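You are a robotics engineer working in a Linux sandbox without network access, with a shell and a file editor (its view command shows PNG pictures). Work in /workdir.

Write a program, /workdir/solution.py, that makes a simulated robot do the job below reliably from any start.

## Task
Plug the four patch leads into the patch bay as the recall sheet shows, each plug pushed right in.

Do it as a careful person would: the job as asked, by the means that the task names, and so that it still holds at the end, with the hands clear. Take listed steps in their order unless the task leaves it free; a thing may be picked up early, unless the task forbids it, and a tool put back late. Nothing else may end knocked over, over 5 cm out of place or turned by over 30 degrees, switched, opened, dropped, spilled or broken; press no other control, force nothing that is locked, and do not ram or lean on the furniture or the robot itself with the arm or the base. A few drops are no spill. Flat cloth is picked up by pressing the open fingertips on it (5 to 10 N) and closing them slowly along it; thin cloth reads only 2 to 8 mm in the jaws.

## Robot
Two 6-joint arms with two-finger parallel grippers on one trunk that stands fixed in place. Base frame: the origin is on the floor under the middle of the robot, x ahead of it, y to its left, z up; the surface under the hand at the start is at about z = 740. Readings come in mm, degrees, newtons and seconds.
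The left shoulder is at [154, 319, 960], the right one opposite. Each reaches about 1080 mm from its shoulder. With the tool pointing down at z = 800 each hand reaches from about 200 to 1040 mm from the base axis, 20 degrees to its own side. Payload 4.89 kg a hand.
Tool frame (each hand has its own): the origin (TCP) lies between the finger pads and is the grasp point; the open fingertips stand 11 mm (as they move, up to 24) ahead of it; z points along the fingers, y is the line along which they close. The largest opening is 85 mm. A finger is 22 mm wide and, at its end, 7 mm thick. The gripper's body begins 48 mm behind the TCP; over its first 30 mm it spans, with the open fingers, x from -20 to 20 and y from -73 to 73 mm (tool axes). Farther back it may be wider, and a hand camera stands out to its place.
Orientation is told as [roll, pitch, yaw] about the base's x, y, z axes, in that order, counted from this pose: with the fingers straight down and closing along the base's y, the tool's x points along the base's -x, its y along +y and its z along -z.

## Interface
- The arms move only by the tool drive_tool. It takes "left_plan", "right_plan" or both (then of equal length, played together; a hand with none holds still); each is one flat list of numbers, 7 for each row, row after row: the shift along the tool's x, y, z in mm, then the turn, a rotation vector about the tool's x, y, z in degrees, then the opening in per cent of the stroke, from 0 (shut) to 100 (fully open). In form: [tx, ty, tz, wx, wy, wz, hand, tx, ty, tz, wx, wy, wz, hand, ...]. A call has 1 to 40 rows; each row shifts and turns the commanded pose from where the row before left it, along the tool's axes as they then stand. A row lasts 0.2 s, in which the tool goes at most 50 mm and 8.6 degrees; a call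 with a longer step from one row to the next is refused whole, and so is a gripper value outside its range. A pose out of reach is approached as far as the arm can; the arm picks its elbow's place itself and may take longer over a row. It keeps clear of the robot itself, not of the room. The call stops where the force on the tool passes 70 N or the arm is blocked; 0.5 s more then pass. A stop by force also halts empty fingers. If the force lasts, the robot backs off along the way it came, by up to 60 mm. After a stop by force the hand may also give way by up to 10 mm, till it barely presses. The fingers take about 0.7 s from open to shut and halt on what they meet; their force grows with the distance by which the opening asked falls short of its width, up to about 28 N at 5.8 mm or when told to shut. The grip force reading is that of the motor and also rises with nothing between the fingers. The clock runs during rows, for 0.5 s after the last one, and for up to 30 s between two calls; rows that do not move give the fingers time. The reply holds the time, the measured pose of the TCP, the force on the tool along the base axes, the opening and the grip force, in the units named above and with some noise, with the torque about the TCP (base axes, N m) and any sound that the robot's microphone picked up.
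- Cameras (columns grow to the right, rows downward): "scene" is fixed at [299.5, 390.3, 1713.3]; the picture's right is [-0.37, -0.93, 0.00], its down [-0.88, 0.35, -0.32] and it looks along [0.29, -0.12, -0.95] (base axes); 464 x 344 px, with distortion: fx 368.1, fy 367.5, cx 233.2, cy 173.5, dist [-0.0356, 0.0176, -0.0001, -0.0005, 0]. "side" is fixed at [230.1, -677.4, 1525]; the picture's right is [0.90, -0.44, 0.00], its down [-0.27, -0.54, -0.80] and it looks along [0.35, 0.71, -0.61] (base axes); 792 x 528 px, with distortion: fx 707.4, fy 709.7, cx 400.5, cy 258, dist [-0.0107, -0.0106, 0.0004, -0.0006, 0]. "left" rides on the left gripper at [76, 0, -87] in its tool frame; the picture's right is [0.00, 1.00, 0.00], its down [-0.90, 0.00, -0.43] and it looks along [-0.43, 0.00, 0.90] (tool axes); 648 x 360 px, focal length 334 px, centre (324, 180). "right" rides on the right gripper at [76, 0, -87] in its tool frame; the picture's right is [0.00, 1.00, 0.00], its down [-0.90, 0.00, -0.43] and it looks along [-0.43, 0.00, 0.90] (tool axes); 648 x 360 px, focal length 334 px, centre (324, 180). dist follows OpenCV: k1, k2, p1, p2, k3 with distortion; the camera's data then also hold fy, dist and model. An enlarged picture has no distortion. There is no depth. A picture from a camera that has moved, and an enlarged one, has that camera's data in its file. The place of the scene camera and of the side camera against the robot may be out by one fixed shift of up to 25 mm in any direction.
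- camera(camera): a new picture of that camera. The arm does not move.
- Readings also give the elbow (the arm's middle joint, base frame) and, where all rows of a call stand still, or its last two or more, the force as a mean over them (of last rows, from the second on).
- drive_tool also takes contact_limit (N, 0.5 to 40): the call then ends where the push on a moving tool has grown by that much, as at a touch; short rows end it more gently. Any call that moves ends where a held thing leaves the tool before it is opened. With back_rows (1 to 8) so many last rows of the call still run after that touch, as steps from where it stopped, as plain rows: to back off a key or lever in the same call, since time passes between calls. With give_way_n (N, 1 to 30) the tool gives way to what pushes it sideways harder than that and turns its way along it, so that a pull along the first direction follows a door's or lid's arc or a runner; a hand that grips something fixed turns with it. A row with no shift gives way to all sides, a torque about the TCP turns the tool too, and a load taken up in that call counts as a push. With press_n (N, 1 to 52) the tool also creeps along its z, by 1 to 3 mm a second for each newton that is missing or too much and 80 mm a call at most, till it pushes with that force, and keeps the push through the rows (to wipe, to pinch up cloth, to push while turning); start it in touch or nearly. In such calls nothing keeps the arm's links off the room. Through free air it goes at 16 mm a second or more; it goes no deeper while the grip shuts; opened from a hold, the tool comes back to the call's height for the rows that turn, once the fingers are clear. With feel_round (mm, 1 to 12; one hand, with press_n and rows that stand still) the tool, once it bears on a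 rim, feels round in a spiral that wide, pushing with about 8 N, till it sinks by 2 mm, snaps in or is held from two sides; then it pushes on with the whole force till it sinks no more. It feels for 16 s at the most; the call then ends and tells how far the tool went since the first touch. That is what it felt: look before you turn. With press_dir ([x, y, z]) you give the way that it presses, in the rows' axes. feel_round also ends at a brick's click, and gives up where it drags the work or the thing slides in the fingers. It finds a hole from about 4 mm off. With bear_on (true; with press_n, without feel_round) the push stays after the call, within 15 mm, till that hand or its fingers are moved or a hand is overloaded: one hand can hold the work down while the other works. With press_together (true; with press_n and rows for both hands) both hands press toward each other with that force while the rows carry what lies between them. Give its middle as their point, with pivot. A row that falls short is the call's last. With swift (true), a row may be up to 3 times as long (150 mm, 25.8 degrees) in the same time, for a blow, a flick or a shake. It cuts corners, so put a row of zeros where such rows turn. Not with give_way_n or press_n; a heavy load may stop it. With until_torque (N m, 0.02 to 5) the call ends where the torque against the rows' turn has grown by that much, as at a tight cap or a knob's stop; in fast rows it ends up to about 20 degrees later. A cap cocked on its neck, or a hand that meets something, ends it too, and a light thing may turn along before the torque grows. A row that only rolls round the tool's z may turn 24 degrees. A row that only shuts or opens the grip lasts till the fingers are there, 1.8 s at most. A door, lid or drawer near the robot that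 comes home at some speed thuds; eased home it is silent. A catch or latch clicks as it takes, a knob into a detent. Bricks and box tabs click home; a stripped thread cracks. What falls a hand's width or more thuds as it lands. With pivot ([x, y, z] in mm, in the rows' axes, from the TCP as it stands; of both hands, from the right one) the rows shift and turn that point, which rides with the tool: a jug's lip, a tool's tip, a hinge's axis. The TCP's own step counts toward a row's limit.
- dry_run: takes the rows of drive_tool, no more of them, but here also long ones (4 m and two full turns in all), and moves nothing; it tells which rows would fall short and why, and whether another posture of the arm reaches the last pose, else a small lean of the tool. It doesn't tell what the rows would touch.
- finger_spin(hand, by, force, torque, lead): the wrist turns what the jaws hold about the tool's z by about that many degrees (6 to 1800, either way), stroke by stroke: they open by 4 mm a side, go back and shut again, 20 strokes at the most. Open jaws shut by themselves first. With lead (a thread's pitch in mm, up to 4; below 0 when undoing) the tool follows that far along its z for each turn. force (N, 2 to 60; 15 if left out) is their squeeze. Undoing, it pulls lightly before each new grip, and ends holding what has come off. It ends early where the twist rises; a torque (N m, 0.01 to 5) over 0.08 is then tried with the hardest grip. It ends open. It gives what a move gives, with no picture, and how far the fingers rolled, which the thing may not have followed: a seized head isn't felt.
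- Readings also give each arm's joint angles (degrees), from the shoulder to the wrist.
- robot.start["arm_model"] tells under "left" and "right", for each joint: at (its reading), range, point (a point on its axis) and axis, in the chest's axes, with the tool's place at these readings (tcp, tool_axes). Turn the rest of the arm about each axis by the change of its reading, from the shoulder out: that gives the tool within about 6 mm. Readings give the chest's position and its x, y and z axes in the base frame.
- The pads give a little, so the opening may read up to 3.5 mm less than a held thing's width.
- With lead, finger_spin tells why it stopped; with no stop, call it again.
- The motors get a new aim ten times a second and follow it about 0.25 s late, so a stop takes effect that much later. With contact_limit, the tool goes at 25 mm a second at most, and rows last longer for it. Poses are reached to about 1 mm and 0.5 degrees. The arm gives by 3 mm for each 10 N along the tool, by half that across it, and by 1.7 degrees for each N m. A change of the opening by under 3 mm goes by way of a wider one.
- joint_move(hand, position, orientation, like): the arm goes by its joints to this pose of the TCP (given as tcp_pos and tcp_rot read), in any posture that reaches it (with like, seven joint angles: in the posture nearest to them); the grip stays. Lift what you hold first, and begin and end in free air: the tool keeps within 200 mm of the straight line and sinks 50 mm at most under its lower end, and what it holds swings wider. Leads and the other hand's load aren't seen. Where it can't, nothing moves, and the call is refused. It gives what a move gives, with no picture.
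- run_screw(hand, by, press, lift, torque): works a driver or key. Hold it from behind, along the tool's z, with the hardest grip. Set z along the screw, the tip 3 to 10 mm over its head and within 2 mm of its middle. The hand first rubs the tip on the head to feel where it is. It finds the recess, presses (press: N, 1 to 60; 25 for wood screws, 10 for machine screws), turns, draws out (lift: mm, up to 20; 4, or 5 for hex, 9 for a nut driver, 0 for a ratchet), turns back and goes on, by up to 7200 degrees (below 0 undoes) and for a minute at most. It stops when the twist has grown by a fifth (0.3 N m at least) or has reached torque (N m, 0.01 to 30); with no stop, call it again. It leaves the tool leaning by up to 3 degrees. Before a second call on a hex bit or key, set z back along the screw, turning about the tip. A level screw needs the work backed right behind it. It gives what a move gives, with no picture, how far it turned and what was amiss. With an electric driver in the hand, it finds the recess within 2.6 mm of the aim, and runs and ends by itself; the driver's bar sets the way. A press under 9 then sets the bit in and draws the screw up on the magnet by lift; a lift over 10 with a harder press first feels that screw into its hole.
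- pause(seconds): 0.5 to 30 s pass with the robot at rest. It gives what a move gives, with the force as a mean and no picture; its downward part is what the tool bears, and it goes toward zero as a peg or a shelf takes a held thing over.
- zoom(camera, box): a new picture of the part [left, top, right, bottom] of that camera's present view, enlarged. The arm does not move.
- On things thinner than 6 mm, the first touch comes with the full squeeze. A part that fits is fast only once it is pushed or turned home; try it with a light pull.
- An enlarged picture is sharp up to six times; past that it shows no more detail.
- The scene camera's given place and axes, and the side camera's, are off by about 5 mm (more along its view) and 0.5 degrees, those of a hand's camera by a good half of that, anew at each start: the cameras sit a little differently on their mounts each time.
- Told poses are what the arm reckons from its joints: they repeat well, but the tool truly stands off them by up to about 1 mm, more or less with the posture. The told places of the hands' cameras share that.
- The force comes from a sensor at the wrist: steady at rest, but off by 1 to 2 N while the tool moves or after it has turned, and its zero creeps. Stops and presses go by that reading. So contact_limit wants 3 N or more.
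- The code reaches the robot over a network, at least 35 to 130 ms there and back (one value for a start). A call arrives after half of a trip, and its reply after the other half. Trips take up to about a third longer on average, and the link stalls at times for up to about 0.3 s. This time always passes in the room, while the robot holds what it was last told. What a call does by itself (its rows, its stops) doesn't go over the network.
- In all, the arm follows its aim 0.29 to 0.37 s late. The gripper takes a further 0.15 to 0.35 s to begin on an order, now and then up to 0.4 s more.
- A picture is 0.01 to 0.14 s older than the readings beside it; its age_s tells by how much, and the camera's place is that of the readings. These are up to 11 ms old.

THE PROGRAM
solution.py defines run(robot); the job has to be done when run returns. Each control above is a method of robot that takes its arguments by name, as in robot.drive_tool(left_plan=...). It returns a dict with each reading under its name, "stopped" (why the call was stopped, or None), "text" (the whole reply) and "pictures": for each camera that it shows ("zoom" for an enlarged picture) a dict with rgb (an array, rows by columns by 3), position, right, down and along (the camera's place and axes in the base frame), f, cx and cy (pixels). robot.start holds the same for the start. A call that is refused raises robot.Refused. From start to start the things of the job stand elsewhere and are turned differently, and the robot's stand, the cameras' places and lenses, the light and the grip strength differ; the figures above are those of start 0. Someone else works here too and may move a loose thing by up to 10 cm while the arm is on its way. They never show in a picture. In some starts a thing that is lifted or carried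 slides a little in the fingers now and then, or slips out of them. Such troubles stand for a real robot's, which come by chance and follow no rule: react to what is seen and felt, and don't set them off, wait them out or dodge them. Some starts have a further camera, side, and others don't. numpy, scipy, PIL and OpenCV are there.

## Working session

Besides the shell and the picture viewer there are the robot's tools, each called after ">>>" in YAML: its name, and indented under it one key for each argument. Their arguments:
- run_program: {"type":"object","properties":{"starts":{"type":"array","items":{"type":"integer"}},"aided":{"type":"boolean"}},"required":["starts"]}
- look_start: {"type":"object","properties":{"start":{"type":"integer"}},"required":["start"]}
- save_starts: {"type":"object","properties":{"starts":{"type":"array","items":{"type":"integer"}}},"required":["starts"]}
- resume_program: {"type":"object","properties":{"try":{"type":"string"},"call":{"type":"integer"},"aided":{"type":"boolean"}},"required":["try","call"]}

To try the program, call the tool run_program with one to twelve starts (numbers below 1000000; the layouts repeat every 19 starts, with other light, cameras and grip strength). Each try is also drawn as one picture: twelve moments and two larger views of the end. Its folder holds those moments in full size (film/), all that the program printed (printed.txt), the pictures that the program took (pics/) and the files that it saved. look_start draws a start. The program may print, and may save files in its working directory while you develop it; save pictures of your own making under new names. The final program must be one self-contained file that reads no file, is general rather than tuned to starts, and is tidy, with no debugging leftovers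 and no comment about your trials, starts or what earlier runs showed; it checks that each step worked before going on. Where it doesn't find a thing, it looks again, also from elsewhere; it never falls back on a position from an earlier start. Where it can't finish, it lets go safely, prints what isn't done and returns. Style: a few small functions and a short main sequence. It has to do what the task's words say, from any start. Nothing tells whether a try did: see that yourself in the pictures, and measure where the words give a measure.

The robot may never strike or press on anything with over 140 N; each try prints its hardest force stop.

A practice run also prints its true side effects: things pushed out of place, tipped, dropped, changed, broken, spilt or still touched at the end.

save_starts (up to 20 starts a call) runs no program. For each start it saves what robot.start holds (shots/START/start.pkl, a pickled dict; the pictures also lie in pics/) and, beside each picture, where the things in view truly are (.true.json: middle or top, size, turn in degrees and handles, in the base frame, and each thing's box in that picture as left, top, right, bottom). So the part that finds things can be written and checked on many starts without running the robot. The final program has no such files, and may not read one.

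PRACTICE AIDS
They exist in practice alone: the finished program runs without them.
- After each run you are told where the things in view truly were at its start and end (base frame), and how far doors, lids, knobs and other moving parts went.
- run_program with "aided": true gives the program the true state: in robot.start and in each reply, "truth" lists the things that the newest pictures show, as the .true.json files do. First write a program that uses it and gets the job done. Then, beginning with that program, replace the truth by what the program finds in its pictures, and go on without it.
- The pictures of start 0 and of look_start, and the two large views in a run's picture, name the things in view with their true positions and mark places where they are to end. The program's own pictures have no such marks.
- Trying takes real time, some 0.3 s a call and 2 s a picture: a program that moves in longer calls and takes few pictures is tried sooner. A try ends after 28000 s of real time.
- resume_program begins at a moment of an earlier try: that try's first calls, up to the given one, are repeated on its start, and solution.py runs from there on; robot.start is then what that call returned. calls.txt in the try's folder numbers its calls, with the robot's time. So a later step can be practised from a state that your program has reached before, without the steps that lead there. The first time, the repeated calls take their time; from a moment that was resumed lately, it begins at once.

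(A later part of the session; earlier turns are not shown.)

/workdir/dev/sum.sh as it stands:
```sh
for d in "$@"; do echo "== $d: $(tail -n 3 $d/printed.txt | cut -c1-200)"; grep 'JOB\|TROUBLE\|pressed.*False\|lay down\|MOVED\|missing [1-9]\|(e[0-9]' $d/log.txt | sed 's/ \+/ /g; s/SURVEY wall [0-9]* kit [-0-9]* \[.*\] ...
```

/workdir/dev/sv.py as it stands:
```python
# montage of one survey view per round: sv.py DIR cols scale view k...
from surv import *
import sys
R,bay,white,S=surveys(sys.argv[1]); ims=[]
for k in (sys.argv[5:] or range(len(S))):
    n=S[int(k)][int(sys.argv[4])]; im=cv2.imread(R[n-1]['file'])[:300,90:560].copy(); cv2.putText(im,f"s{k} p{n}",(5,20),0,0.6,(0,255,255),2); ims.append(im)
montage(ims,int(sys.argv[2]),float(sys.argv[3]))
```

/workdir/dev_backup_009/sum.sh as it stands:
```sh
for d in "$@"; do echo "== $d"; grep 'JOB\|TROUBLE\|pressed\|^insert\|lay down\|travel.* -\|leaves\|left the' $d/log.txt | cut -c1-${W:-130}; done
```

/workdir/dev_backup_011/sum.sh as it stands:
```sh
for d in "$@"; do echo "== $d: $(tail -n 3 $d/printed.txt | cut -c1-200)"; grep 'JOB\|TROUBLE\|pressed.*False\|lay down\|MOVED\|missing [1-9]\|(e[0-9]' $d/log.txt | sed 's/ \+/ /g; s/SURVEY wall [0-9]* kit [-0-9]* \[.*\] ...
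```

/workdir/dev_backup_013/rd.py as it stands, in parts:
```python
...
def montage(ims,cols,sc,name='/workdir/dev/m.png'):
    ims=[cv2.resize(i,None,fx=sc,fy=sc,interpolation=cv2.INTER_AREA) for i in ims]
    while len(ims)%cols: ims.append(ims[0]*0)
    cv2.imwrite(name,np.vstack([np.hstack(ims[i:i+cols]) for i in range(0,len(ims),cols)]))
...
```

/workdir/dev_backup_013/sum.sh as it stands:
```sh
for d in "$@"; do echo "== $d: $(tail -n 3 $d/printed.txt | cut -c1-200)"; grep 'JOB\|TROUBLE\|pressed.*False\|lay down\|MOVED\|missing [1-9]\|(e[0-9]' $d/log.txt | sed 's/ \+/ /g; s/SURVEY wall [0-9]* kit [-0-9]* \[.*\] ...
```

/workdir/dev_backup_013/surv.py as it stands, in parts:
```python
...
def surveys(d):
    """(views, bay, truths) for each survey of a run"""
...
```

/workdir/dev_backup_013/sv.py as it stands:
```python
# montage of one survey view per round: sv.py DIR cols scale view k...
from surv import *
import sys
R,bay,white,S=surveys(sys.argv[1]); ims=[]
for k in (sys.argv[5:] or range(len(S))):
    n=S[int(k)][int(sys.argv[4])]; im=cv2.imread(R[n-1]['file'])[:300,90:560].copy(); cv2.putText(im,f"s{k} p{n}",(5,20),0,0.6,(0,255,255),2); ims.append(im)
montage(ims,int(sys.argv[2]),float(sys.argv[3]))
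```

>>> run_program:
  starts: [0,6]
  aided: true

```text
start 0: the program ran to its end; ended at 704 s after 264 calls; force stops 0; side effects: none; picture: runs/014_start0/film.png
truly, at the start (base frame, mm): red patch lead middle [734.0, 390.0, 744.0]; red plug middle [623.0, 363.0, 748.0], turned -152.0 degrees; red plug middle [619.0, 410.0, 747.0], turned 114.0 degrees; yellow patch lead middle [792.0, 533.0, 744.0]; yellow plug middle [694.0, 473.0, 747.0], turned -98.0 degrees; yellow plug middle [677.0, 518.0, 747.0], turned 124.0 degrees; blue patch lead middle [584.0, 335.0, 744.0]; blue plug middle [596.0, 221.0, 747.0], turned -119.0 degrees; blue plug middle [548.0, 226.0, 747.0], turned 156.0 degrees; green patch lead middle [537.0, 201.0, 744.0]; green plug middle [528.0, 85.0, 747.0], turned -67.0 degrees; green plug middle [482.0, 99.0, 747.0], turned -105.0 degrees; slider cap middle [540.0, -50.0, 747.0], turned -90.0 degrees; thumb nut middle [475.0, -50.0, 747.0], turned 90.0 degrees; oscillator module middle [670.0, -50.0, 763.0], turned -90.0 degrees; thumb nut middle [540.0, -105.0, 747.0], turned 90.0 degrees
truly, at the end (base frame, mm): red patch lead middle [738.0, 244.0, 898.0]; red plug middle [689.0, 230.0, 796.0], turned 34.0 degrees; red plug middle [724.0, 275.0, 796.0], turned 10.0 degrees; yellow patch lead middle [746.0, 173.0, 899.0]; yellow plug middle [711.0, 121.0, 796.0], turned -24.0 degrees; yellow plug middle [732.0, 239.0, 796.0], turned -39.0 degrees; blue patch lead middle [756.0, 185.0, 889.0]; blue plug middle [696.0, 193.0, 796.0], turned 38.0 degrees; blue plug middle [739.0, 202.0, 796.0], turned 14.0 degrees; green patch lead middle [742.0, 206.0, 896.0]; green plug middle [754.0, 130.0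, 796.0], turned 14.0 degrees; green plug middle [681.0, 266.0, 796.0], turned 7.0 degrees; patch bay middle [718.0, 198.0, 766.0], turned -78.0 degrees; slider cap middle [540.0, -50.0, 747.0], turned -90.0 degrees; thumb nut middle [475.0, -50.0, 747.0], turned 90.0 degrees; oscillator module middle [670.0, -50.0, 763.0], turned -90.0 degrees
All four leads are plugged in.

start 6: the program ran to its end; ended at 805 s after 319 calls; force stops 0; side effects: none; picture: runs/014_start6/film.png
truly, at the start (base frame, mm): red patch lead middle [704.0, 468.0, 745.0]; red plug middle [608.0, 401.0, 747.0], turned 114.0 degrees; red plug middle [594.0, 444.0, 747.0], turned 118.0 degrees; yellow patch lead middle [688.0, 524.0, 745.0]; yellow plug middle [579.0, 507.0, 747.0], turned -73.0 degrees; yellow plug middle [572.0, 544.0, 747.0], turned -92.0 degrees; blue patch lead middle [637.0, 286.0, 744.0]; blue plug middle [644.0, 172.0, 747.0], turned -153.0 degrees; blue plug middle [597.0, 179.0, 747.0], turned -42.0 degrees; green patch lead middle [565.0, 262.0, 744.0]; green plug middle [550.0, 148.0, 747.0], turned -67.0 degrees; green plug middle [505.0, 164.0, 747.0], turned -75.0 degrees; thumb nut middle [525.0, 0.0, 747.0], turned 90.0 degrees; slider cap middle [590.0, 0.0, 747.0], turned -90.0 degrees; knob middle [525.0, -55.0, 748.0], turned -90.0 degrees; thumb nut middle [590.0, -55.0, 747.0], turned 90.0 degrees
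truly, at the end (base frame, mm): red patch lead middle [787.0, 291.0, 834.0]; red plug middle [800.0, 318.0, 796.0], turned 123.0 degrees; red plug middle [747.0, 295.0, 796.0], turned -45.0 degrees; yellow patch lead middle [761.0, 248.0, 846.0]; yellow plug middle [716.0, 188.0, 796.0], turned 107.0 degrees; yellow plug middle [790.0, 282.0, 796.0], turned -51.0 degrees; blue patch lead middle [784.0, 211.0, 877.0]; blue plug middle [737.0, 259.0, 796.0], turned 7.0 degrees; blue plug middle [779.0, 247.0, 796.0], turned -25.0 degrees; green patch lead middle [770.0, 252.0, 858.0]; green plug middle [758.0, 176.0, 796.0], turned -3.0 degrees; green plug middle [758.0, 330.0, 796.0], turned -61.0 degrees; patch bay middle [758.0, 253.0, 766.0], turned -106.0 degrees; thumb nut middle [525.0, 0.0, 747.0], turned 90.0 degrees; slider cap middle [590.0, 0.0, 747.0], turned -90.0 degrees; oscillator module middle [720.0, 0.0, 763.0], turned -90.0 degrees
All four leads are plugged in.
```

```bash
cd /workdir; W=150 sh dev/sum.sh runs/014_*
```

```text
== runs/014_start0: All four leads are plugged in.
JOB KEYS <blue [549.5 236.4 747. ] [-12. -99. 0.] q0.99> (45, 0, 0, 6.3) True False 0.9
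JOB CH 1 <blue [653.1 127.5 769. ] [-80. 3. -60.] q0.99> (35, 0, -8, 8.5) True False 1.1
JOB AMP <green [530.9 95.2 747. ] [-29. -96. 0.] q1.00> (45, 0, 0, 6.3) True False 0.8
JOB BASS <yellow [691.5 521.7 747. ] [-95. -30. -0.] q0.89> (-30, 0, -8, 4.0) False False 7.4
lay down at <yellow [512.3 147.4 747. ] [ 0. -100. 0.] q1.00>
JOB BASS <yellow [515.9 150.9 747. ] [ 19. -98. 0.] q0.99> (45, 0, 0, 6.3) True False 1.0
JOB CH 3 <yellow [634.2 241.9 765.1] [-46. 73. -50.] q0.94> (35, 0, -70, 8.5) True False 2.6
JOB MIC <red [633.2 402.1 747. ] [-98. -18. 0.] q0.96> (45, 0, 0, 6.3) True False 1.1
JOB COMP <red [623.2 218.9 768. ] [-82. 8. -57.] q1.00> (35, 0, -8, 8.5) True False 0.7
JOB ECHO <green [643.7 172.8 768.9] [-69. -41. -60.] q0.98> (35, 0, 25, 8.5) True False 0.8
== runs/014_start6: All four leads are plugged in.
JOB KEYS <blue [597.8 188.4 747. ] [-14. -99. 0.] q0.95> (45, 0, 0, 6.3) True False 0.8
JOB CH 1 <blue [663.9 242. 769.3] [-59. 54. -60.] q0.99> (45, 0, -8, 8.5) True False 0.2
JOB AMP <green [552.9 156.9 747. ] [-33. -95. 0.] q1.00> (45, 0, 0, 6.3) True False 0.9
JOB BASS <yellow [584. 542.2 747. ] [-100. 5. -0.] q0.94> (55, -15, 0, 6.3) True False 3.9
  seen r99 y95 g99 missing 1
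JOB CH 3 <yellow [610.8 375.2 760.1] [-61. 70. -37.] q0.95> (55, -30, -25, 8.5) True False 3.5
  seen r76 g93 missing 1
JOB MIC <red [611.5 386.3 747. ] [-70. 72. -0.] q0.76> (35, -30, 0, 6.3) True False 4.5
TROUBLE the plug didn't come up with the fingers
  seen r72 g79 missing 1
JOB MIC <red [614.7 386.2 749.7] [-71. 69. -15.] q0.72> (35, 0, 0, 8.5) True False 3.3
TROUBLE something lies in the way to the plug
JOB MIC <red [614.2 387.4 747. ] [-74. 67. -0.] q0.79> (35, 30, 0, 6.3) True False 5.7
TROUBLE the plug didn't come up with the fingers
JOB MIC <red [612.1 387.8 747. ] [-72. 69. -0.] q0.99> (35, 0, 0, 6.3) True False 4.8
pressed [-0.5 0.2 11.5] False
JOB push home MIC [-95.9 28.4 -0. ] 0.0011782993769785133
JOB COMP <red [635.4 216.7 768.9] [-68. -42. -60.] q0.99> (45, 0, 25, 8.5) True False 0.6
JOB ECHO <green [682.4 272.9 769.9] [-78. 8. -62.] q0.99> (35, 0, 8, 8.5) True False 0.4
```

View /workdir/runs/014_start6/film.png

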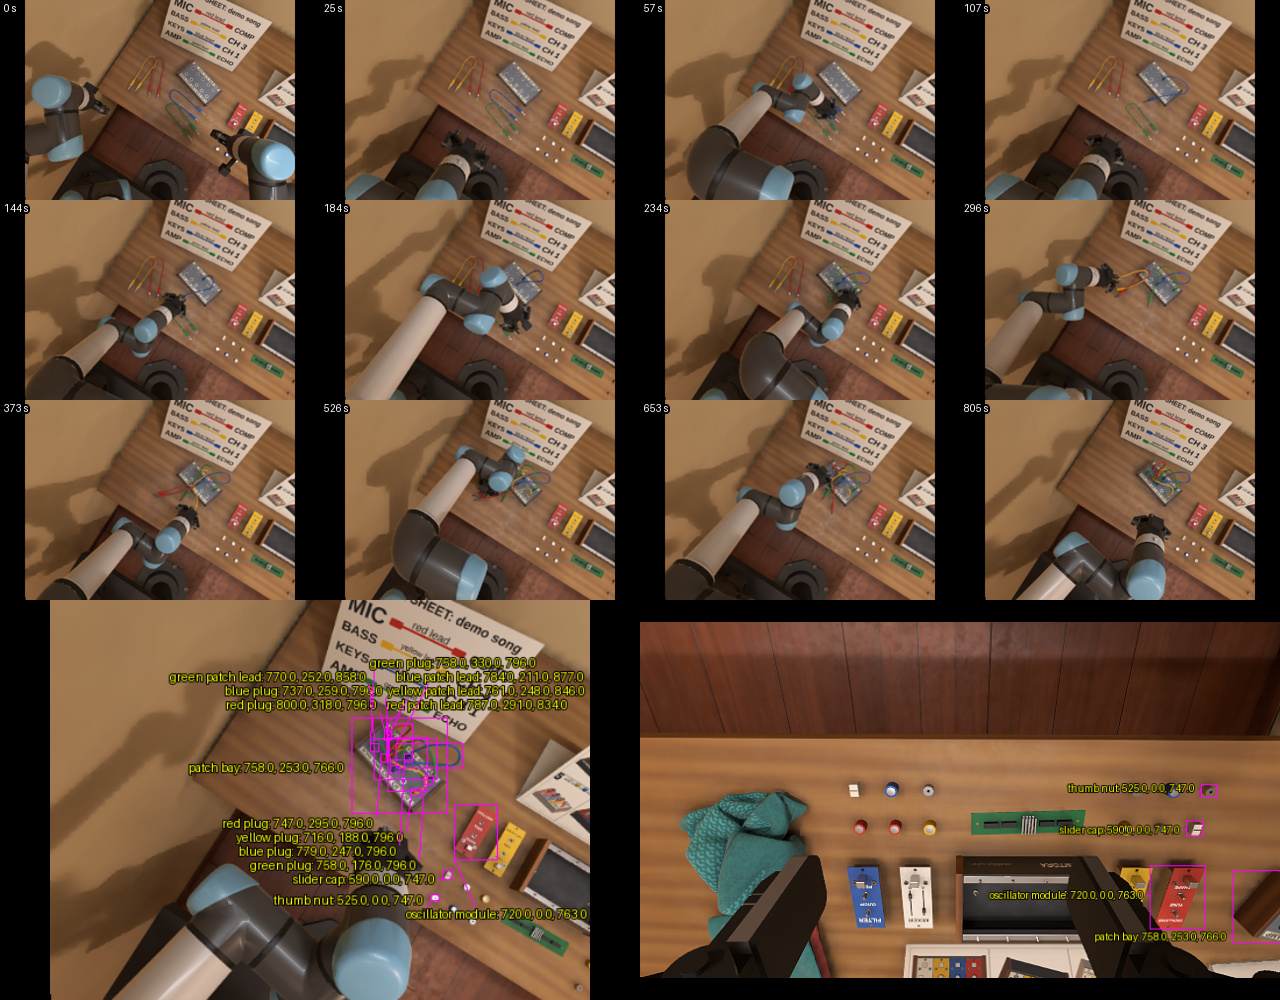

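```bash
cd /workdir; ls -l --time-style=full-iso runs/014_start0/solution.py runs/014_start0/film.png runs/014_start6/film.png dev/e1.py; cd dev; grep -n "SURVEY\|JOB\|TROUBLE\|picture\|close look" ../runs/014_start6/log.txt | sed -n 40,100p | cut -c1-200 | grep -v "^[0-9]*:   picture" ; python3 sv.py ../runs/014_start6 3 0.9 1 3 4 5 6 7 8
```

```text
-rw-r--r-- 1 agent agent    4982 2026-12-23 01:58:59.702266671 +0000 dev/e1.py
-rw-r--r-- 1 agent agent 1444462 1970-01-01 00:00:00.000000000 +0000 runs/014_start0/film.png
-rw-r--r-- 1 agent agent   57227 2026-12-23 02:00:23.061566483 +0000 runs/014_start0/solution.py
-rw-r--r-- 1 agent agent 1446359 1970-01-01 00:00:00.000000000 +0000 runs/014_start6/film.png
165:SURVEY wall 678 kit 72 ['AMP', 'CH 1', 'KEYS'] [] r98 r98 y95 y94 g99 missing 0
170:JOB BASS <yellow [584.  542.2 747. ] [-100.    5.   -0.] q0.94> (55, -15, 0, 6.3) True False 3.9
175:close look <yellow [584.  542.2 747. ] [-100.    5.   -0.] q0.94> -> <yellow [583.4 542.6 748.1] [-100.    1.   -3.] q0.96> 0.9522567 true <yellow [581.5 544.  747. ] [-100.    0.    0.] q1.00>
215:SURVEY wall 678 kit 72 ['AMP', 'BASS', 'CH 1', 'KEYS'] [] r99 y95 g99 missing 1
218:JOB CH 3 <yellow [610.8 375.2 760.1] [-61.  70. -37.] q0.95> (55, -30, -25, 8.5) True False 3.5
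223:close look <yellow [610.8 375.2 760.1] [-61.  70. -37.] q0.95> -> <yellow [610.8 375.1 759.6] [-61.  71. -36.] q0.96> 1.0 true <yellow [610.9 376.2 760.1] [-62.  71. -33.] q1.00>
258:SURVEY wall 678 kit 72 ['AMP', 'BASS', 'CH 1', 'CH 3', 'KEYS'] [] r76 g93 missing 1
261:JOB MIC <red [611.5 386.3 747. ] [-70.  72.  -0.] q0.76> (35, -30, 0, 6.3) True False 4.5
266:close look <red [611.5 386.3 747. ] [-70.  72.  -0.] q0.76> -> <red [611.9 386.6 748.3] [-68.  73. -12.] q0.74> 0.7435669 true <red [612.2 388.9 749.4] [-65.  74. -15.] q1.00>
270:TROUBLE the plug didn't come up with the fingers
289:SURVEY wall 678 kit 72 ['AMP', 'BASS', 'CH 1', 'CH 3', 'KEYS'] [] r72 g79 missing 1
292:JOB MIC <red [614.7 386.2 749.7] [-71.  69. -15.] q0.72> (35, 0, 0, 8.5) True False 3.3
297:close look <red [614.7 386.2 749.7] [-71.  69. -15.] q0.72> -> <red [614.8 386.7 749.5] [-71.  69. -15.] q0.74> 0.72839415 true <red [615.2 389.9 749.4] [-65.  74. -15.] q1.00>
299:TROUBLE something lies in the way to the plug
317:SURVEY wall 678 kit 72 ['AMP', 'BASS', 'CH 1', 'CH 3', 'KEYS'] [] r79 r72 g89 missing 0
321:JOB MIC <red [614.2 387.4 747. ] [-74.  67.  -0.] q0.79> (35, 30, 0, 6.3) True False 5.7
326:close look <red [614.2 387.4 747. ] [-74.  67.  -0.] q0.79> -> <red [614.6 387.7 747. ] [-70.  70.  -9.] q0.84> 0.8780428 true <red [615.4 390.1 749.4] [-67.  73. -15.] q1.00>
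330:TROUBLE the plug didn't come up with the fingers
348:SURVEY wall 678 kit 72 ['AMP', 'BASS', 'CH 1', 'CH 3', 'KEYS'] [] r100 r99 g86 missing 0
352:JOB MIC <red [612.1 387.8 747. ] [-72.  69.  -0.] q0.99> (35, 0, 0, 6.3) True False 4.8
357:close look <red [612.1 387.8 747. ] [-72.  69.  -0.] q0.99> -> <red [612.  387.8 748.9] [-71.  69. -13.] q0.99> 0.9982115 true <red [611.8 389.5 749.4] [-71.  68. -15.] q1.00>
```

View /workdir/dev/m.png

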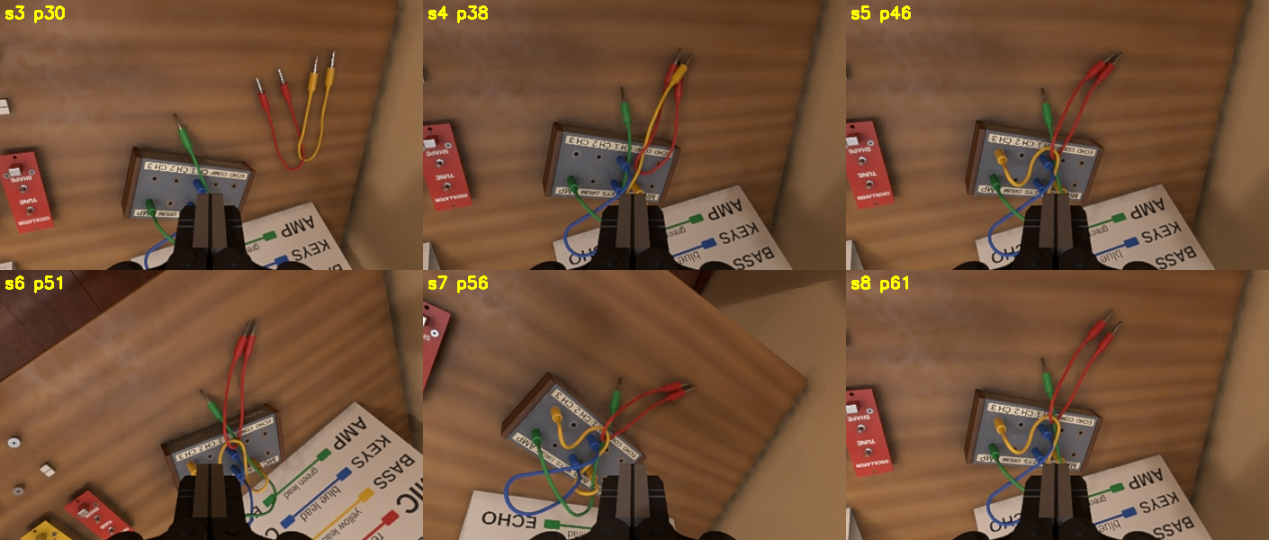

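>>> run_program:
  starts: [5,7,11,14]
  aided: true

```text
start 5: the program ran to its end; ended at 1051 s after 348 calls; force stops 0; side effects: none; picture: runs/015_start5/film.png
truly, at the start (base frame, mm): red patch lead middle [664.0, 267.0, 745.0]; red plug middle [551.0, 294.0, 747.0], turned -29.0 degrees; red plug middle [571.0, 332.0, 747.0], turned -1.0 degrees; yellow patch lead middle [813.0, 480.0, 744.0]; yellow plug middle [722.0, 408.0, 747.0], turned -91.0 degrees; yellow plug middle [701.0, 451.0, 747.0], turned 131.0 degrees; blue patch lead middle [625.0, 310.0, 744.0]; blue plug middle [637.0, 196.0, 747.0], turned 136.0 degrees; blue plug middle [588.0, 200.0, 748.0], turned -135.0 degrees; green patch lead middle [506.0, 124.0, 744.0]; green plug middle [570.0, 29.0, 747.0], turned -25.0 degrees; green plug middle [526.0, 11.0, 747.0], turned -26.0 degrees; slider cap middle [590.0, -100.0, 747.0], turned -90.0 degrees; thumb nut middle [525.0, -100.0, 747.0], turned 90.0 degrees; thumb nut middle [590.0, -155.0, 747.0], turned 90.0 degrees; oscillator module middle [720.0, -100.0, 763.0], turned -90.0 degrees
truly, at the end (base frame, mm): red patch lead middle [544.0, 192.0, 757.0]; red plug middle [551.0, 55.0, 748.0], turned 62.0 degrees; red plug middle [539.0, 286.0, 748.0], turned -9.0 degrees; yellow patch lead middle [757.0, 138.0, 888.0]; yellow plug middle [711.0, 75.0, 796.0], turned 28.0 degrees; yellow plug middle [722.0, 194.0, 796.0], turned -17.0 degrees; blue patch lead middle [759.0, 139.0, 876.0]; blue plug middle [691.0, 146.0, 796.0], turned 41.0 degrees; blue plug middle [733.0, 159.0, 796.0], turned 20.0 degrees; green patch lead middle [735.0, 154.0, 853.0]; green plug middle [753.0, 87.0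, 796.0], turned 20.0 degrees; green plug middle [631.0, 123.0, 762.0], turned -8.0 degrees; power board middle [585.0, -365.0, 747.0], turned -88.0 degrees; thumb nut middle [525.0, -210.0, 747.0], turned 90.0 degrees; patch bay middle [712.0, 152.0, 766.0], turned -74.0 degrees
Not done: no plug is home in MIC, COMP, ECHO

start 7: the program ran to its end; ended at 1026 s after 373 calls; force stops 0; side effects: none; picture: runs/015_start7/film.png
truly, at the start (base frame, mm): red patch lead middle [794.0, 392.0, 745.0]; red plug middle [694.0, 335.0, 747.0], turned -35.0 degrees; red plug middle [678.0, 381.0, 747.0], turned -76.0 degrees; yellow patch lead middle [973.0, 524.0, 744.0]; yellow plug middle [877.0, 460.0, 747.0], turned -104.0 degrees; yellow plug middle [860.0, 504.0, 747.0], turned 130.0 degrees; blue patch lead middle [753.0, 335.0, 748.0]; blue plug middle [787.0, 229.0, 747.0], turned 24.0 degrees; blue plug middle [748.0, 228.0, 749.0], turned 9.0 degrees; green patch lead middle [658.0, 169.0, 744.0]; green plug middle [701.0, 61.0, 747.0], turned -38.0 degrees; green plug middle [653.0, 54.0, 747.0], turned -38.0 degrees; thumb nut middle [675.0, -50.0, 747.0], turned 90.0 degrees; knob middle [675.0, -105.0, 748.0], turned -90.0 degrees; thumb nut middle [675.0, -160.0, 747.0], turned 90.0 degrees; slider cap middle [740.0, -50.0, 747.0], turned -90.0 degrees
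truly, at the end (base frame, mm): red patch lead middle [926.0, 233.0, 857.0]; red plug middle [885.0, 252.0, 796.0], turned -156.0 degrees; red plug middle [929.0, 289.0, 796.0], turned 137.0 degrees; yellow patch lead middle [939.0, 187.0, 895.0]; yellow plug middle [884.0, 142.0, 796.0], turned 8.0 degrees; yellow plug middle [929.0, 252.0, 796.0], turned -26.0 degrees; blue patch lead middle [913.0, 226.0, 841.0]; blue plug middle [884.0, 216.0, 796.0], turned 33.0 degrees; blue plug middle [928.0, 215.0, 801.0], turned -171.0 degrees; green patch lead middle [947.0, 214.0, 858.0]; green plug middle [928.0, 141.0, 796.0], turned -1.0 degrees; green plug middle [885.0, 290.0, 796.0], turned -21.0 degrees; patch bay middle [906.0, 215.0, 766.0], turned -90.0 degrees; slider cap middle [740.0, -50.0, 747.0], turned -90.0 degrees; thumb nut middle [675.0, -50.0, 747.0], turned 90.0 degrees; oscillator module middle [870.0, -50.0, 763.0], turned -90.0 degrees
All four leads are plugged in.

start 11: the program ran to its end; ended at 664 s after 263 calls; force stops 0; side effects: none; picture: runs/015_start11/film.png
truly, at the start (base frame, mm): red patch lead middle [881.0, 336.0, 744.0]; red plug middle [768.0, 327.0, 747.0], turned -106.0 degrees; red plug middle [773.0, 374.0, 747.0], turned 135.0 degrees; yellow patch lead middle [757.0, 413.0, 744.0]; yellow plug middle [643.0, 398.0, 747.0], turned -115.0 degrees; yellow plug middle [647.0, 446.0, 747.0], turned 98.0 degrees; blue patch lead middle [616.0, 129.0, 751.0]; blue plug middle [687.0, 40.0, 747.0], turned -151.0 degrees; blue plug middle [644.0, 18.0, 747.0], turned -149.0 degrees; green patch lead middle [613.0, 220.0, 744.0]; green plug middle [591.0, 107.0, 747.0], turned -60.0 degrees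; green plug middle [547.0, 126.0, 747.0], turned -75.0 degrees; thumb nut middle [575.0, -100.0, 747.0], turned 90.0 degrees; slider cap middle [640.0, -100.0, 747.0], turned -90.0 degrees; knob middle [575.0, -155.0, 748.0], turned -90.0 degrees; thumb nut middle [640.0, -155.0, 747.0], turned 90.0 degrees
truly, at the end (base frame, mm): red patch lead middle [841.0, 187.0, 898.0]; red plug middle [790.0, 189.0, 796.0], turned 14.0 degrees; red plug middle [838.0, 221.0, 796.0], turned -8.0 degrees; yellow patch lead middle [840.0, 118.0, 893.0]; yellow plug middle [778.0, 78.0, 796.0], turned 9.0 degrees; yellow plug middle [834.0, 184.0, 796.0], turned -31.0 degrees; blue patch lead middle [838.0, 127.0, 889.0]; blue plug middle [786.0, 152.0, 796.0], turned 19.0 degrees; blue plug middle [830.0, 147.0, 796.0], turned -6.0 degrees; green patch lead middle [833.0, 150.0, 896.0]; green plug middle [822.0, 74.0, 796.0], turned -6.0 degrees; green plug middle [794.0, 226.0, 796.0], turned -28.0 degrees; patch bay middle [808.0, 150.0, 766.0], turned -96.0 degrees; slider cap middle [640.0, -100.0, 747.0], turned -90.0 degrees; thumb nut middle [575.0, -100.0, 747.0], turned 90.0 degrees; oscillator module middle [770.0, -100.0, 763.0], turned -90.0 degrees
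All four leads are plugged in.

start 14: the program ran to its end; ended at 851 s after 347 calls; force stops 0; side effects: none; picture: runs/015_start14/film.png
truly, at the start (base frame, mm): red patch lead middle [794.0, 302.0, 744.0]; red plug middle [681.0, 275.0, 747.0], turned -114.0 degrees; red plug middle [680.0, 323.0, 747.0], turned -129.0 degrees; yellow patch lead middle [740.0, 487.0, 744.0]; yellow plug middle [661.0, 402.0, 747.0], turned -82.0 degrees; yellow plug middle [634.0, 441.0, 747.0], turned 140.0 degrees; blue patch lead middle [693.0, 223.0, 754.0]; blue plug middle [679.0, 165.0, 747.0], turned 149.0 degrees; blue plug middle [641.0, 194.0, 747.0], turned -83.0 degrees; green patch lead middle [638.0, 115.0, 744.0]; green plug middle [670.0, 5.0, 747.0], turned -25.0 degrees; green plug middle [625.0, 22.0, 747.0], turned 170.0 degrees; thumb nut middle [575.0, -100.0, 747.0], turned 90.0 degrees; slider cap middle [640.0, -100.0, 747.0], turned -90.0 degrees; knob middle [575.0, -155.0, 748.0], turned -90.0 degrees; thumb nut middle [640.0, -155.0, 747.0], turned 90.0 degrees
truly, at the end (base frame, mm): red patch lead middle [794.0, 302.0, 744.0]; red plug middle [681.0, 275.0, 747.0], turned -114.0 degrees; red plug middle [680.0, 323.0, 747.0], turned -129.0 degrees; yellow patch lead middle [740.0, 487.0, 744.0]; yellow plug middle [661.0, 402.0, 747.0], turned -82.0 degrees; yellow plug middle [634.0, 441.0, 747.0], turned 140.0 degrees; blue patch lead middle [833.0, 137.0, 831.0]; blue plug middle [782.0, 142.0, 797.0], turned 94.0 degrees; blue plug middle [819.0, 135.0, 796.0], turned 140.0 degrees; green patch lead middle [638.0, 115.0, 744.0]; green plug middle [670.0, 5.0, 747.0], turned -24.0 degrees; green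 plug middle [625.0, 22.0, 747.0], turned 176.0 degrees; patch bay middle [797.0, 129.0, 766.0], turned -77.0 degrees; power board middle [635.0, -365.0, 747.0], turned -88.0 degrees; thumb nut middle [575.0, -210.0, 747.0], turned 90.0 degrees
Not done: no plug is home in CH 1, AMP, BASS, CH 3, MIC, COMP, ECHO
```

```bash
cd /workdir; W=130 sh dev/sum.sh runs/015_*
```

```text
== runs/015_start11: All four leads are plugged in.
JOB KEYS <blue [638.9 27.9 747. ] [ 44. -90. -0.] q0.99> (45, 0, 0, 6.3) True False 0.8
JOB CH 1 <blue [725.8 110.1 768.5] [-77. 25. -59.] q0.99> (35, 0, -8, 8.5) True False 0.5
JOB AMP <green [594.8 116.2 747. ] [-40. -92. -0.] q1.00> (45, 0, 0, 6.3) True False 0.8
JOB BASS <yellow [659. 444.8 747. ] [-99. 11. -0.] q0.94> (55, -15, 0, 6.3) True False 3.3
JOB CH 3 <yellow [740.9 214.3 767.4] [-57. 60. -56.] q0.97> (45, 15, -25, 8.5) True False 1.4
pressed [-2.1 0.7 4.7] False
JOB push home CH 3 [-99.4 10.7 -0. ] 0.0
JOB MIC <red [785.4 372.1 747. ] [-100. 7. 0.] q0.97> (35, 0, 0, 6.3) True False 1.9
JOB COMP <red [733.4 209. 767.5] [-72. 41. -56.] q1.00> (35, 0, -8, 8.5) True False 0.8
JOB ECHO <green [730.5 152.5 767.9] [-81. -13. -57.] q1.00> (35, 0, 8, 8.5) True False 0.9
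== runs/015_start14: Not done: no plug is home in CH 1, AMP, BASS, CH 3, MIC, COMP, ECHO
JOB KEYS <blue [648.5 204.2 747. ] [-63. -77. -0.] q0.91> (35, -15, 0, 6.3) True False 2.2
JOB CH 1 <blue [793. 124.6 801.4] [-73. 56. -38.] q0.85> (45, 30, -25, 8.5) True False 3.4
TROUBLE the plug didn't come up with the fingers
  seen r97 r96 y97 b75 g100 g100 missing 1
JOB CH 1 <blue [797.9 123.4 798.5] [-94. -26. -21.] q0.75> (55, 30, -8, 8.5) True False 2.7
TROUBLE the plug isn't where it was seen
  seen r94 r94 y93 y92 g100 g99 missing 1
JOB KEYS <blue [822.3 135.7 805. ] [ -0. -0. -100.] q1.00> (45, 0, 70, 8.5) True False 1.0
TROUBLE the plug didn't come up with the fingers
BAY MOVED [800.8 131.2 789.5] 11.82923694648069 -> [797.2 129.2 790. ] 12.930690967000896
  seen r97 r95 y94 y94 g100 g100 missing 1
JOB push home KEYS [-97.5 -22.4 -0. ] 0.0
  seen r96 r95 y96 y94 g100 g100 missing 1
JOB KEYS <blue [818.7 134.1 805.5] [ -0. -0. -100.] q1.00> (55, 0, 100, 8.5) True False 1.0
JOB KEYS <blue [818.7 134.1 805.5] [ -0. -0. -100.] q1.00> (45, 0, -8, 8.5) True False 0.5
pressed [-1.6 0.1 0.7] False
JOB push home KEYS [-97.5 -22.4 -0. ] 0.0
JOB KEYS <blue [818.7 134.1 805.5] [ -0. -0. -100.] q1.00> (55, 0, -45, 8.5) True False 1.5
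TROUBLE the plug didn't come up with the fingers
  seen r96 r96 y96 b91 g100 g100 missing 1
JOB push home KEYS [-97.5 -22.4 -0. ] 0.0
JOB CH 1 <blue [790.2 142.5 804.4] [-64. 21. -74.] q0.80> (45, 0, 8, 8.5) True False 0.1
TROUBLE the plug isn't where it was seen
  seen r96 r96 y94 y93 b75 g100 missing 1
JOB KEYS <blue [818.7 134.1 805.5] [ -0. -0. -100.] q1.00> (45, 0, 25, 8.5) True False 1.3
TROUBLE the plug didn't come up with the fingers
  seen r96 r93 y92 y91 b79(e20) g100 g100 missing 0
JOB push home KEYS [-97.5 -22.4 -0. ] 0.0
JOB KEYS <blue [818.7 134.1 805.5] [ -0. -0. -100.] q1.00> (55, -15, -70, 6.3) True False 2.7
TROUBLE something lies in the way to the plug
  seen r96 r96 y96 b78 g100 g100 missing 1
JOB push home KEYS [-97.5 -22.4 -0. ] 0.0
JOB CH 1 <blue [785.3 137.1 803.9] [-76. -9. -65.] q0.75> (35, 0, -25, 8.5) True False 0.7
TROUBLE the plug didn't come up with the fingers
  seen r98 r95 y94 y91 b71 g100 missing 1
== runs/015_start5: Not done: no plug is home in MIC, COMP, ECHO
JOB KEYS <blue [589. 209.1 747. ] [-10. -99. 0.] q0.97> (35, 0, 0, 6.3) True False 1.1
JOB CH 1 <blue [663.5 118.3 769.1] [-75. 26. -60.] q0.99> (35, 0, -8, 8.5) True False 0.8
JOB AMP <green [567.9 35.6 747. ] [ 38. -93. 0.] q1.00> (45, 0, 0, 6.3) True False 0.8
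JOB BASS <yellow [711.3 455.5 747. ] [-90. -44. -0.] q0.92> (-30, 0, -8, 4.0) False False 6.9
lay down at <yellow [537.1 117.7 747. ] [ 0. -100. 0.] q1.00>
  seen r98 r97 y99 y94(e6) g99 missing 0
JOB BASS <yellow [544.7 139.4 747. ] [ 26. -96. 0.] q0.99> (55, 0, 0, 6.3) True False 1.4
JOB CH 3 <yellow [671.3 220.5 768.8] [-65. 46. -60.] q0.95> (45, 0, -25, 8.5) True False 1.2
JOB MIC <red [586.2 336.4 747. ] [-88. 47. -0.] q0.97> (45, 15, 0, 6.3) True False 1.6
TROUBLE no entry
lay down at <red [557.1 117.7 747. ] [ 0. -100. 0.] q1.00>
TROUBLE the hand was stopped on its way
TROUBLE caught
TROUBLE caught
BAY MOVED [740.7 167.5 790.4] -2.946707231099287 -> [716.9 152.9 790. ] 13.686467490792541
JOB MIC <red [564. 334.1 747. ] [ 3. 100. -0.] q0.99> (45, 0, 25, 14.0) False True 7.2
lay down at <red [537.1 317.7 747. ] [ 0. 100. 0.] q1.00>
BAY MOVED [716.9 152.9 790. ] 13.686467490792541 -> [711.5 151.6 790. ] 16.849420394165772
JOB MIC <red [539.7 287. 747. ] [70. 72. -0.] q1.00> (45, 0, 0, 14.0) False True 7.1
lay down at <red [537.1 292.7 747. ] [ 0. 100. 0.] q1.00>
JOB MIC <red [538.4 68.3 747. ] [-66. -75. -0.] q0.98> (35, 0, 0, 14.0) False True 7.1
lay down at <red [537.1 292.7 747. ] [ 0. 100. 0.] q1.00>
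JOB MIC <red [539.5 264.9 747. ] [65. 76. -0.] q1.00> (45, 0, 0, 14.0) False True 6.7
lay down at <red [537.1 292.7 747. ] [ 0. 100. 0.] q1.00>
JOB MIC <red [550.4 45.4 747. ] [-26. -97. -0.] q0.98> (45, 0, 0, 14.0) False True 6.8
lay down at <red [537.1 292.7 747. ] [ 0. 100. 0.] q1.00>
JOB MIC <red [528.3 270.8 747. ] [48. 88. -0.] q1.00> (45, 0, -8, 14.0) False True 7.2
lay down at <red [537.1 292.7 747. ] [ 0. 100. 0.] q1.00>
== runs/015_start7: All four leads are plugged in.
JOB KEYS <blue [748.3 239.6 747. ] [-16. -99. 0.] q0.99> (45, 0, 0, 6.3) True False 2.0
pressed [-2.6 0.1 1.6] False
JOB push home KEYS [-100. 1.1 -0. ] 0.0
JOB CH 1 <blue [809.2 150.2 767.7] [-78. -26. -57.] q0.99> (45, 0, 25, 8.5) True False 0.3
TROUBLE no entry
lay down at <blue [790.2 176.8 767.5] [-80. 1. -60.] q1.00>
  seen r76 y88 y87 b98 g100 g100 missing 1
JOB CH 1 <blue [793.3 177.5 765.6] [-85. -1. -53.] q0.98> (55, 0, 0, 8.5) True False 0.7
  seen r72 y90 y86 g100 g100 missing 1
JOB AMP <green [697.1 72.3 747. ] [ 15. -99. 0.] q1.00> (45, 0, 0, 6.3) True False 0.8
  seen r72 y86 y86 g100 missing 1
JOB BASS <yellow [871.3 508.8 747. ] [-94. -33. -0.] q0.86> (-30, 0, -8, 4.0) False False 7.0
lay down at <yellow [700.6 165.5 747. ] [ 0. -100. 0.] q1.00>
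  seen r73 y99 y93 g100 missing 1
JOB BASS <yellow [704.1 168.6 747. ] [ 20. -98. 0.] q0.99> (45, 0, 0, 6.3) True False 1.3
  seen r73 y91(e13) g100 missing 1
JOB CH 3 <yellow [827.8 262. 777.5] [-53. 69. -49.] q0.91> (45, 0, -25, 8.5) True False 2.0
JOB MIC <red [777.6 255.2 756.1] [-81. 50. -30.] q0.71> (45, -15, -8, 8.5) True False 2.8
TROUBLE the plug didn't come up with the fingers
JOB MIC <red [785.3 255.3 756.9] [-77. 55. -32.] q0.99> (35, 15, 0, 8.5) True False 2.6
TROUBLE no entry
lay down at <red [720.6 140.5 747. ] [ 0. -100. 0.] q1.00>
JOB MIC <red [725.9 141.5 747. ] [ 1. -100. 0.] q0.99> (45, 0, 0, 6.3) True False 1.5
JOB COMP <red [831.7 250.7 773. ] [-65. 31. -69.] q1.00> (35, 15, -8, 8.5) True False 1.8
JOB ECHO <green [833.1 196.7 776.4] [-64. -12. -76.] q1.00> (45, 0, 8, 8.5) True False 0.9
```

```bash
cd /workdir/dev; L=../runs/015_start5/log.txt; n=$(grep -n "JOB MIC" $L | head -1 | cut -d: -f1); sed -n "$n,+62p" $L | cut -c1-230
```

```text
JOB MIC <red [586.2 336.4 747. ] [-88.  47.  -0.] q0.97> (45, 15, 0, 6.3) True False 1.6
travel 0 44.8
   . 489.5 l [599.8 331.7 966.2] [  0.3  45.2 -12.9] F [-0.8 -3.9  4.3] w 31.8 0.1 []  
   . 495.9 l [600.8 331.7 835.1] [ -0.2  44.9 -13.3] F [-0.2 -0.3  0. ] w 31.8 0.1 ['contact_limit']  
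   picture 54
close look <red [586.2 336.4 747. ] [-88.  47.  -0.] q0.97> -> <red [586.3 337.8 744.6] [-89.  46.   2.] q0.91> 0.9106506 true <red [585.4 339.5 747. ] [-88.  47.   0.] q1.00>
   . 499.7 l [600.5 332.7 773.4] [ -0.2  45.  -12.8] F [0.4 0.5 0.1] w 31.8 0.1 ['contact_limit']  
   . 501.0 l [600.3 333.7 766. ] [  0.3  45.3 -12.4] F [ 0.2 -0.2  0.3] w 31.8 0.1 ['contact_limit']  
   . 502.7 l [600.6 333.5 766.2] [  0.3  45.2 -12.5] F [ 1.4 -1.   0.2] w 14.1 32.0 []  
   . 506.5 l [601.9 333.1 834.4] [  0.2  45.1 -12.6] F [ 4.  -2.9 -4.5] w 14.1 31.7 ['contact_limit']  
insert MIC back [-99.9   5.1  -0. ] 0.09191739354827995
travel 0 8.4
   . 511.6 l [601.3 332.4 930.5] [ -0.1  45.2 -12.7] F [  3.6  -3.3 -10.5] w 14.1 31.9 ['contact_limit']  
   . 517.1 l [547.4 252.8 960.5] [  0.6 -45.1  -3.3] F [ 1.   4.6 -3.5] w 13.7 32.0 []  
   . 522.2 l [548.4 251.  862. ] [ -0.3 -44.9  -2.6] F [ 0.  -0.5  0.2] w 13.7 31.5 ['contact_limit']  
   . 531.1 l [749.  240.2 862.4] [  0.1 -45.2  -3.2] F [-0.5  0.  -1. ] w 13.7 31.9 ['contact_limit']  
   picture 55
aim None 0
TROUBLE no entry
   . 536.4 l [648.2 246.  862.2] [ -0.3 -44.9  -3. ] F [0.6 0.  0.6] w 13.7 31.8 ['contact_limit']  
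lay down at <red [557.1 117.7 747. ] [   0. -100.    0.] q1.00>
travel 0 -80.1
   . 540.4 l [647.6 246.5 934.2] [ -0.3 -44.8  -3. ] F [ 0.3  0.2 -0.2] w 13.7 31.7 ['contact_limit']  
   . 545.8 l [ 568.5  317.8 1030.5] [-0.6 32.9 77.5] F [3.7 0.3 4.6] w 13.7 31.7 [] stopped in row 24 (left hand): the arm was blocked (forearm on something outside); the commanded pose is now the measured one ['the left forearm l
travel 0 -80.1
   . 546.8 l [ 566.4  313.7 1031.1] [-0.3 34.1 78.7] F [5.  0.5 4.9] w 13.7 31.3 [] stopped in row 3 (left hand): the arm was blocked (forearm on something outside); the commanded pose is now the measured one ['the left forearm le
TROUBLE the hand was stopped on its way
   . 556.9 l [567.4 314.4 808.5] [-0.4 34.2 78.8] F [-0.6  0.1  0.9] w 13.7 32.0 ['contact_limit'] stopped in row 25 (left hand): the force on the tool changed by as much as was asked; the commanded pose now lies on the row's line
   . 558.5 l [567.4 314.5 808.4] [-0.4 34.2 78.8] F [-0.7  0.1 -0.1] w 25.2 0.0 []  ['the left forearm leant on something, up to 17 N', 'hardest press of base, trunk or arm so far: 58 N']
   . 560.6 l [564.5 302.9 812.2] [ 0.2 34.3 78.7] F [ 0.2 -0.2  0.2] w 25.2 0.2 ['contact_limit'] stopped in row 1 (left hand): the arm was blocked (forearm on something outside); the commanded pose is now the measured one ['the l
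TROUBLE caught
   . 562.1 l [562.9 294.7 799.9] [ 0.2 34.4 78.7] F [-0.1 -0.5  0.7] w 25.2 0.0 ['contact_limit']  ['hardest press of base, trunk or arm so far: 58 N']
   . 564.6 l [562.5 294.7 839.8] [ 0.1 34.4 78.7] F [-0.3  0.2 -0.2] w 25.2 0.1 ['contact_limit']  ['hardest press of base, trunk or arm so far: 58 N']
   . 568.1 l [565.6 302.2 874.1] [ 0.5 34.4 78.6] F [ 0.2 -0.2 -0.8] w 25.2 0.0 ['contact_limit'] stopped in row 4 (left hand): the arm was blocked (forearm on something outside); the commanded pose is now the measured one ['the l
TROUBLE caught
   . 569.7 l [564.  294.1 861.6] [ 0.5 34.5 78.6] F [0.1 0.2 0.9] w 25.2 0.0 ['contact_limit']  ['hardest press of base, trunk or arm so far: 58 N']
   . 572.2 l [603.  285.6 861.7] [ 0.5 34.5 78.6] F [-0.5  0.1 -0.1] w 25.2 0.1 ['contact_limit']  ['hardest press of base, trunk or arm so far: 58 N']
   . 574.3 l [606.4 302.2 886.8] [ 0.5 34.5 78.6] F [ 0.8 -0.2 -0.3] w 25.2 0.1 ['contact_limit']  ['hardest press of base, trunk or arm so far: 58 N']
travel detour -28.1
   . 579.0 l [545.3 290.6 948.5] [ 0.5 34.5 78.6] F [-0.2  0.1  0.5] w 25.2 0.0 ['contact_limit']  ['hardest press of base, trunk or arm so far: 58 N']
   . 583.5 l [ 477.2  328.3 1084.4] [  0.3 -22.  -30.1] F [-5.6 -2.2 -4.2] w 25.2 0.0 []  ['hardest press of base, trunk or arm so far: 58 N']
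   . 585.5 l [ 477.2  328.3 1084.4] [  0.3 -22.  -30.1] F [-5.7 -2.4 -3.9] w 0.0 24.4 []  ['hardest press of base, trunk or arm so far: 58 N']
   picture 56
travel 0 69.4
   . 587.8 l [ 528.4  124.5 1138.5] [ 19.9   0.2 -29.9] F [-6.3 -3.3 -4.6] w 0.0 25.1 []  ['hardest press of base, trunk or arm so far: 58 N']
   picture 57
travel 0 61.1
   . 590.1 l [ 707.2  217.8 1106.7] [ -0.1  13.8 -30.1] F [-5.8 -3.7 -2.9] w 0.0 25.4 []  ['hardest press of base, trunk or arm so far: 58 N']
   picture 58
travel 0 19.7
   . 592.4 l [ 603.3  369.2 1154.3] [ -0.1   0.  -30. ] F [-5.7 -4.  -3.6] w 0.0 25.4 []  ['hardest press of base, trunk or arm so far: 58 N']
   picture 59
BAY MOVED [740.7 167.5 790.4] -2.946707231099287 -> [716.9 152.9 790. ] 13.686467490792541
bay 0.57 [0. 0. 0.] 0.0 {'MIC': 4, 'DRUM': 4, 'ECHO': 4, 'COMP': 4, 'CH 2': 4, 'BASS': 1, 'CH 1': 1}
SURVEY wall 576 kit -22 ['AMP', 'BASS', 'CH 1', 'CH 3', 'KEYS'] [] r99 r90 g99 missing 0
   loose [<red [564.  334.1 746.9] [  3. 100.  -9.] q0.99>, <red [632.2 181.1 751. ] [-63. -68.  38.] q0.90>, <green [641.5 131.7 770.5] [-67. -38. -64.] q0.99>]
  option <red [564.  334.1 747. ] [  3. 100.  -0.] q0.99> MIC (45, 0, 25, 14.0) False True 7.34
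  option <red [632.2 181.1 751. ] [-63. -68.  38.] q0.90> MIC (35, 0, -25, 14.0) False True 10.88
JOB MIC <red [564.  334.1 747. ] [  3. 100.  -0.] q0.99> (45, 0, 25, 14.0) False True 7.2
travel 0 2.0
   . 602.1 l [608.4 329.7 970.6] [ -12.7  -16.5 -120. ] F [-9.7 -5.5 -2.7] w 30.7 0.1 []  ['hardest press of base, trunk or arm so far: 58 N']
   . 609.6 l [608.  330.1 813.6] [ -12.7  -16.5 -119.9] F [ 0.5 -0.5 -0.1] w 30.7 0.2 ['contact_limit']  ['hardest press of base, trunk or arm so far: 58 N']
   . 613.0 l [573.4 286.7 785.3] [ -13.5  -16.7 -119.7] F [-0.2  1.1 -0.3] w 30.7 0.0 ['contact_limit']  ['hardest press of base, trunk or arm so far: 58 N']
```

```bash
cd /workdir/dev; cat > sv2.py <<'E'
# montage of survey views over several runs: sv2.py cols scale RUN:view:k,k,k ...
from surv import *
import sys
ims=[]
for a in sys.argv[3:]:
    d,v,ks=a.split(':'); R,bay,white,S=surveys('../runs/'+d)
    for k in ks.split(','):
        n=S[int(k)][int(v)]; im=cv2.imread(R[n-1]['file'])[:270,130:520].copy(); cv2.putText(im,f"{d[4:]} s{k} p{n}",(5,15),0,0.5,(0,255,255),1); ims.append(im)
montage(ims,int(sys.argv[1]),float(sys.argv[2]))
E
python3 sv2.py 4 1.0 015_start5:2:0,1,2,6 015_start7:2:0,2,4,8 015_start14:2:0,1,2,3
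```

```text
(no output)
```

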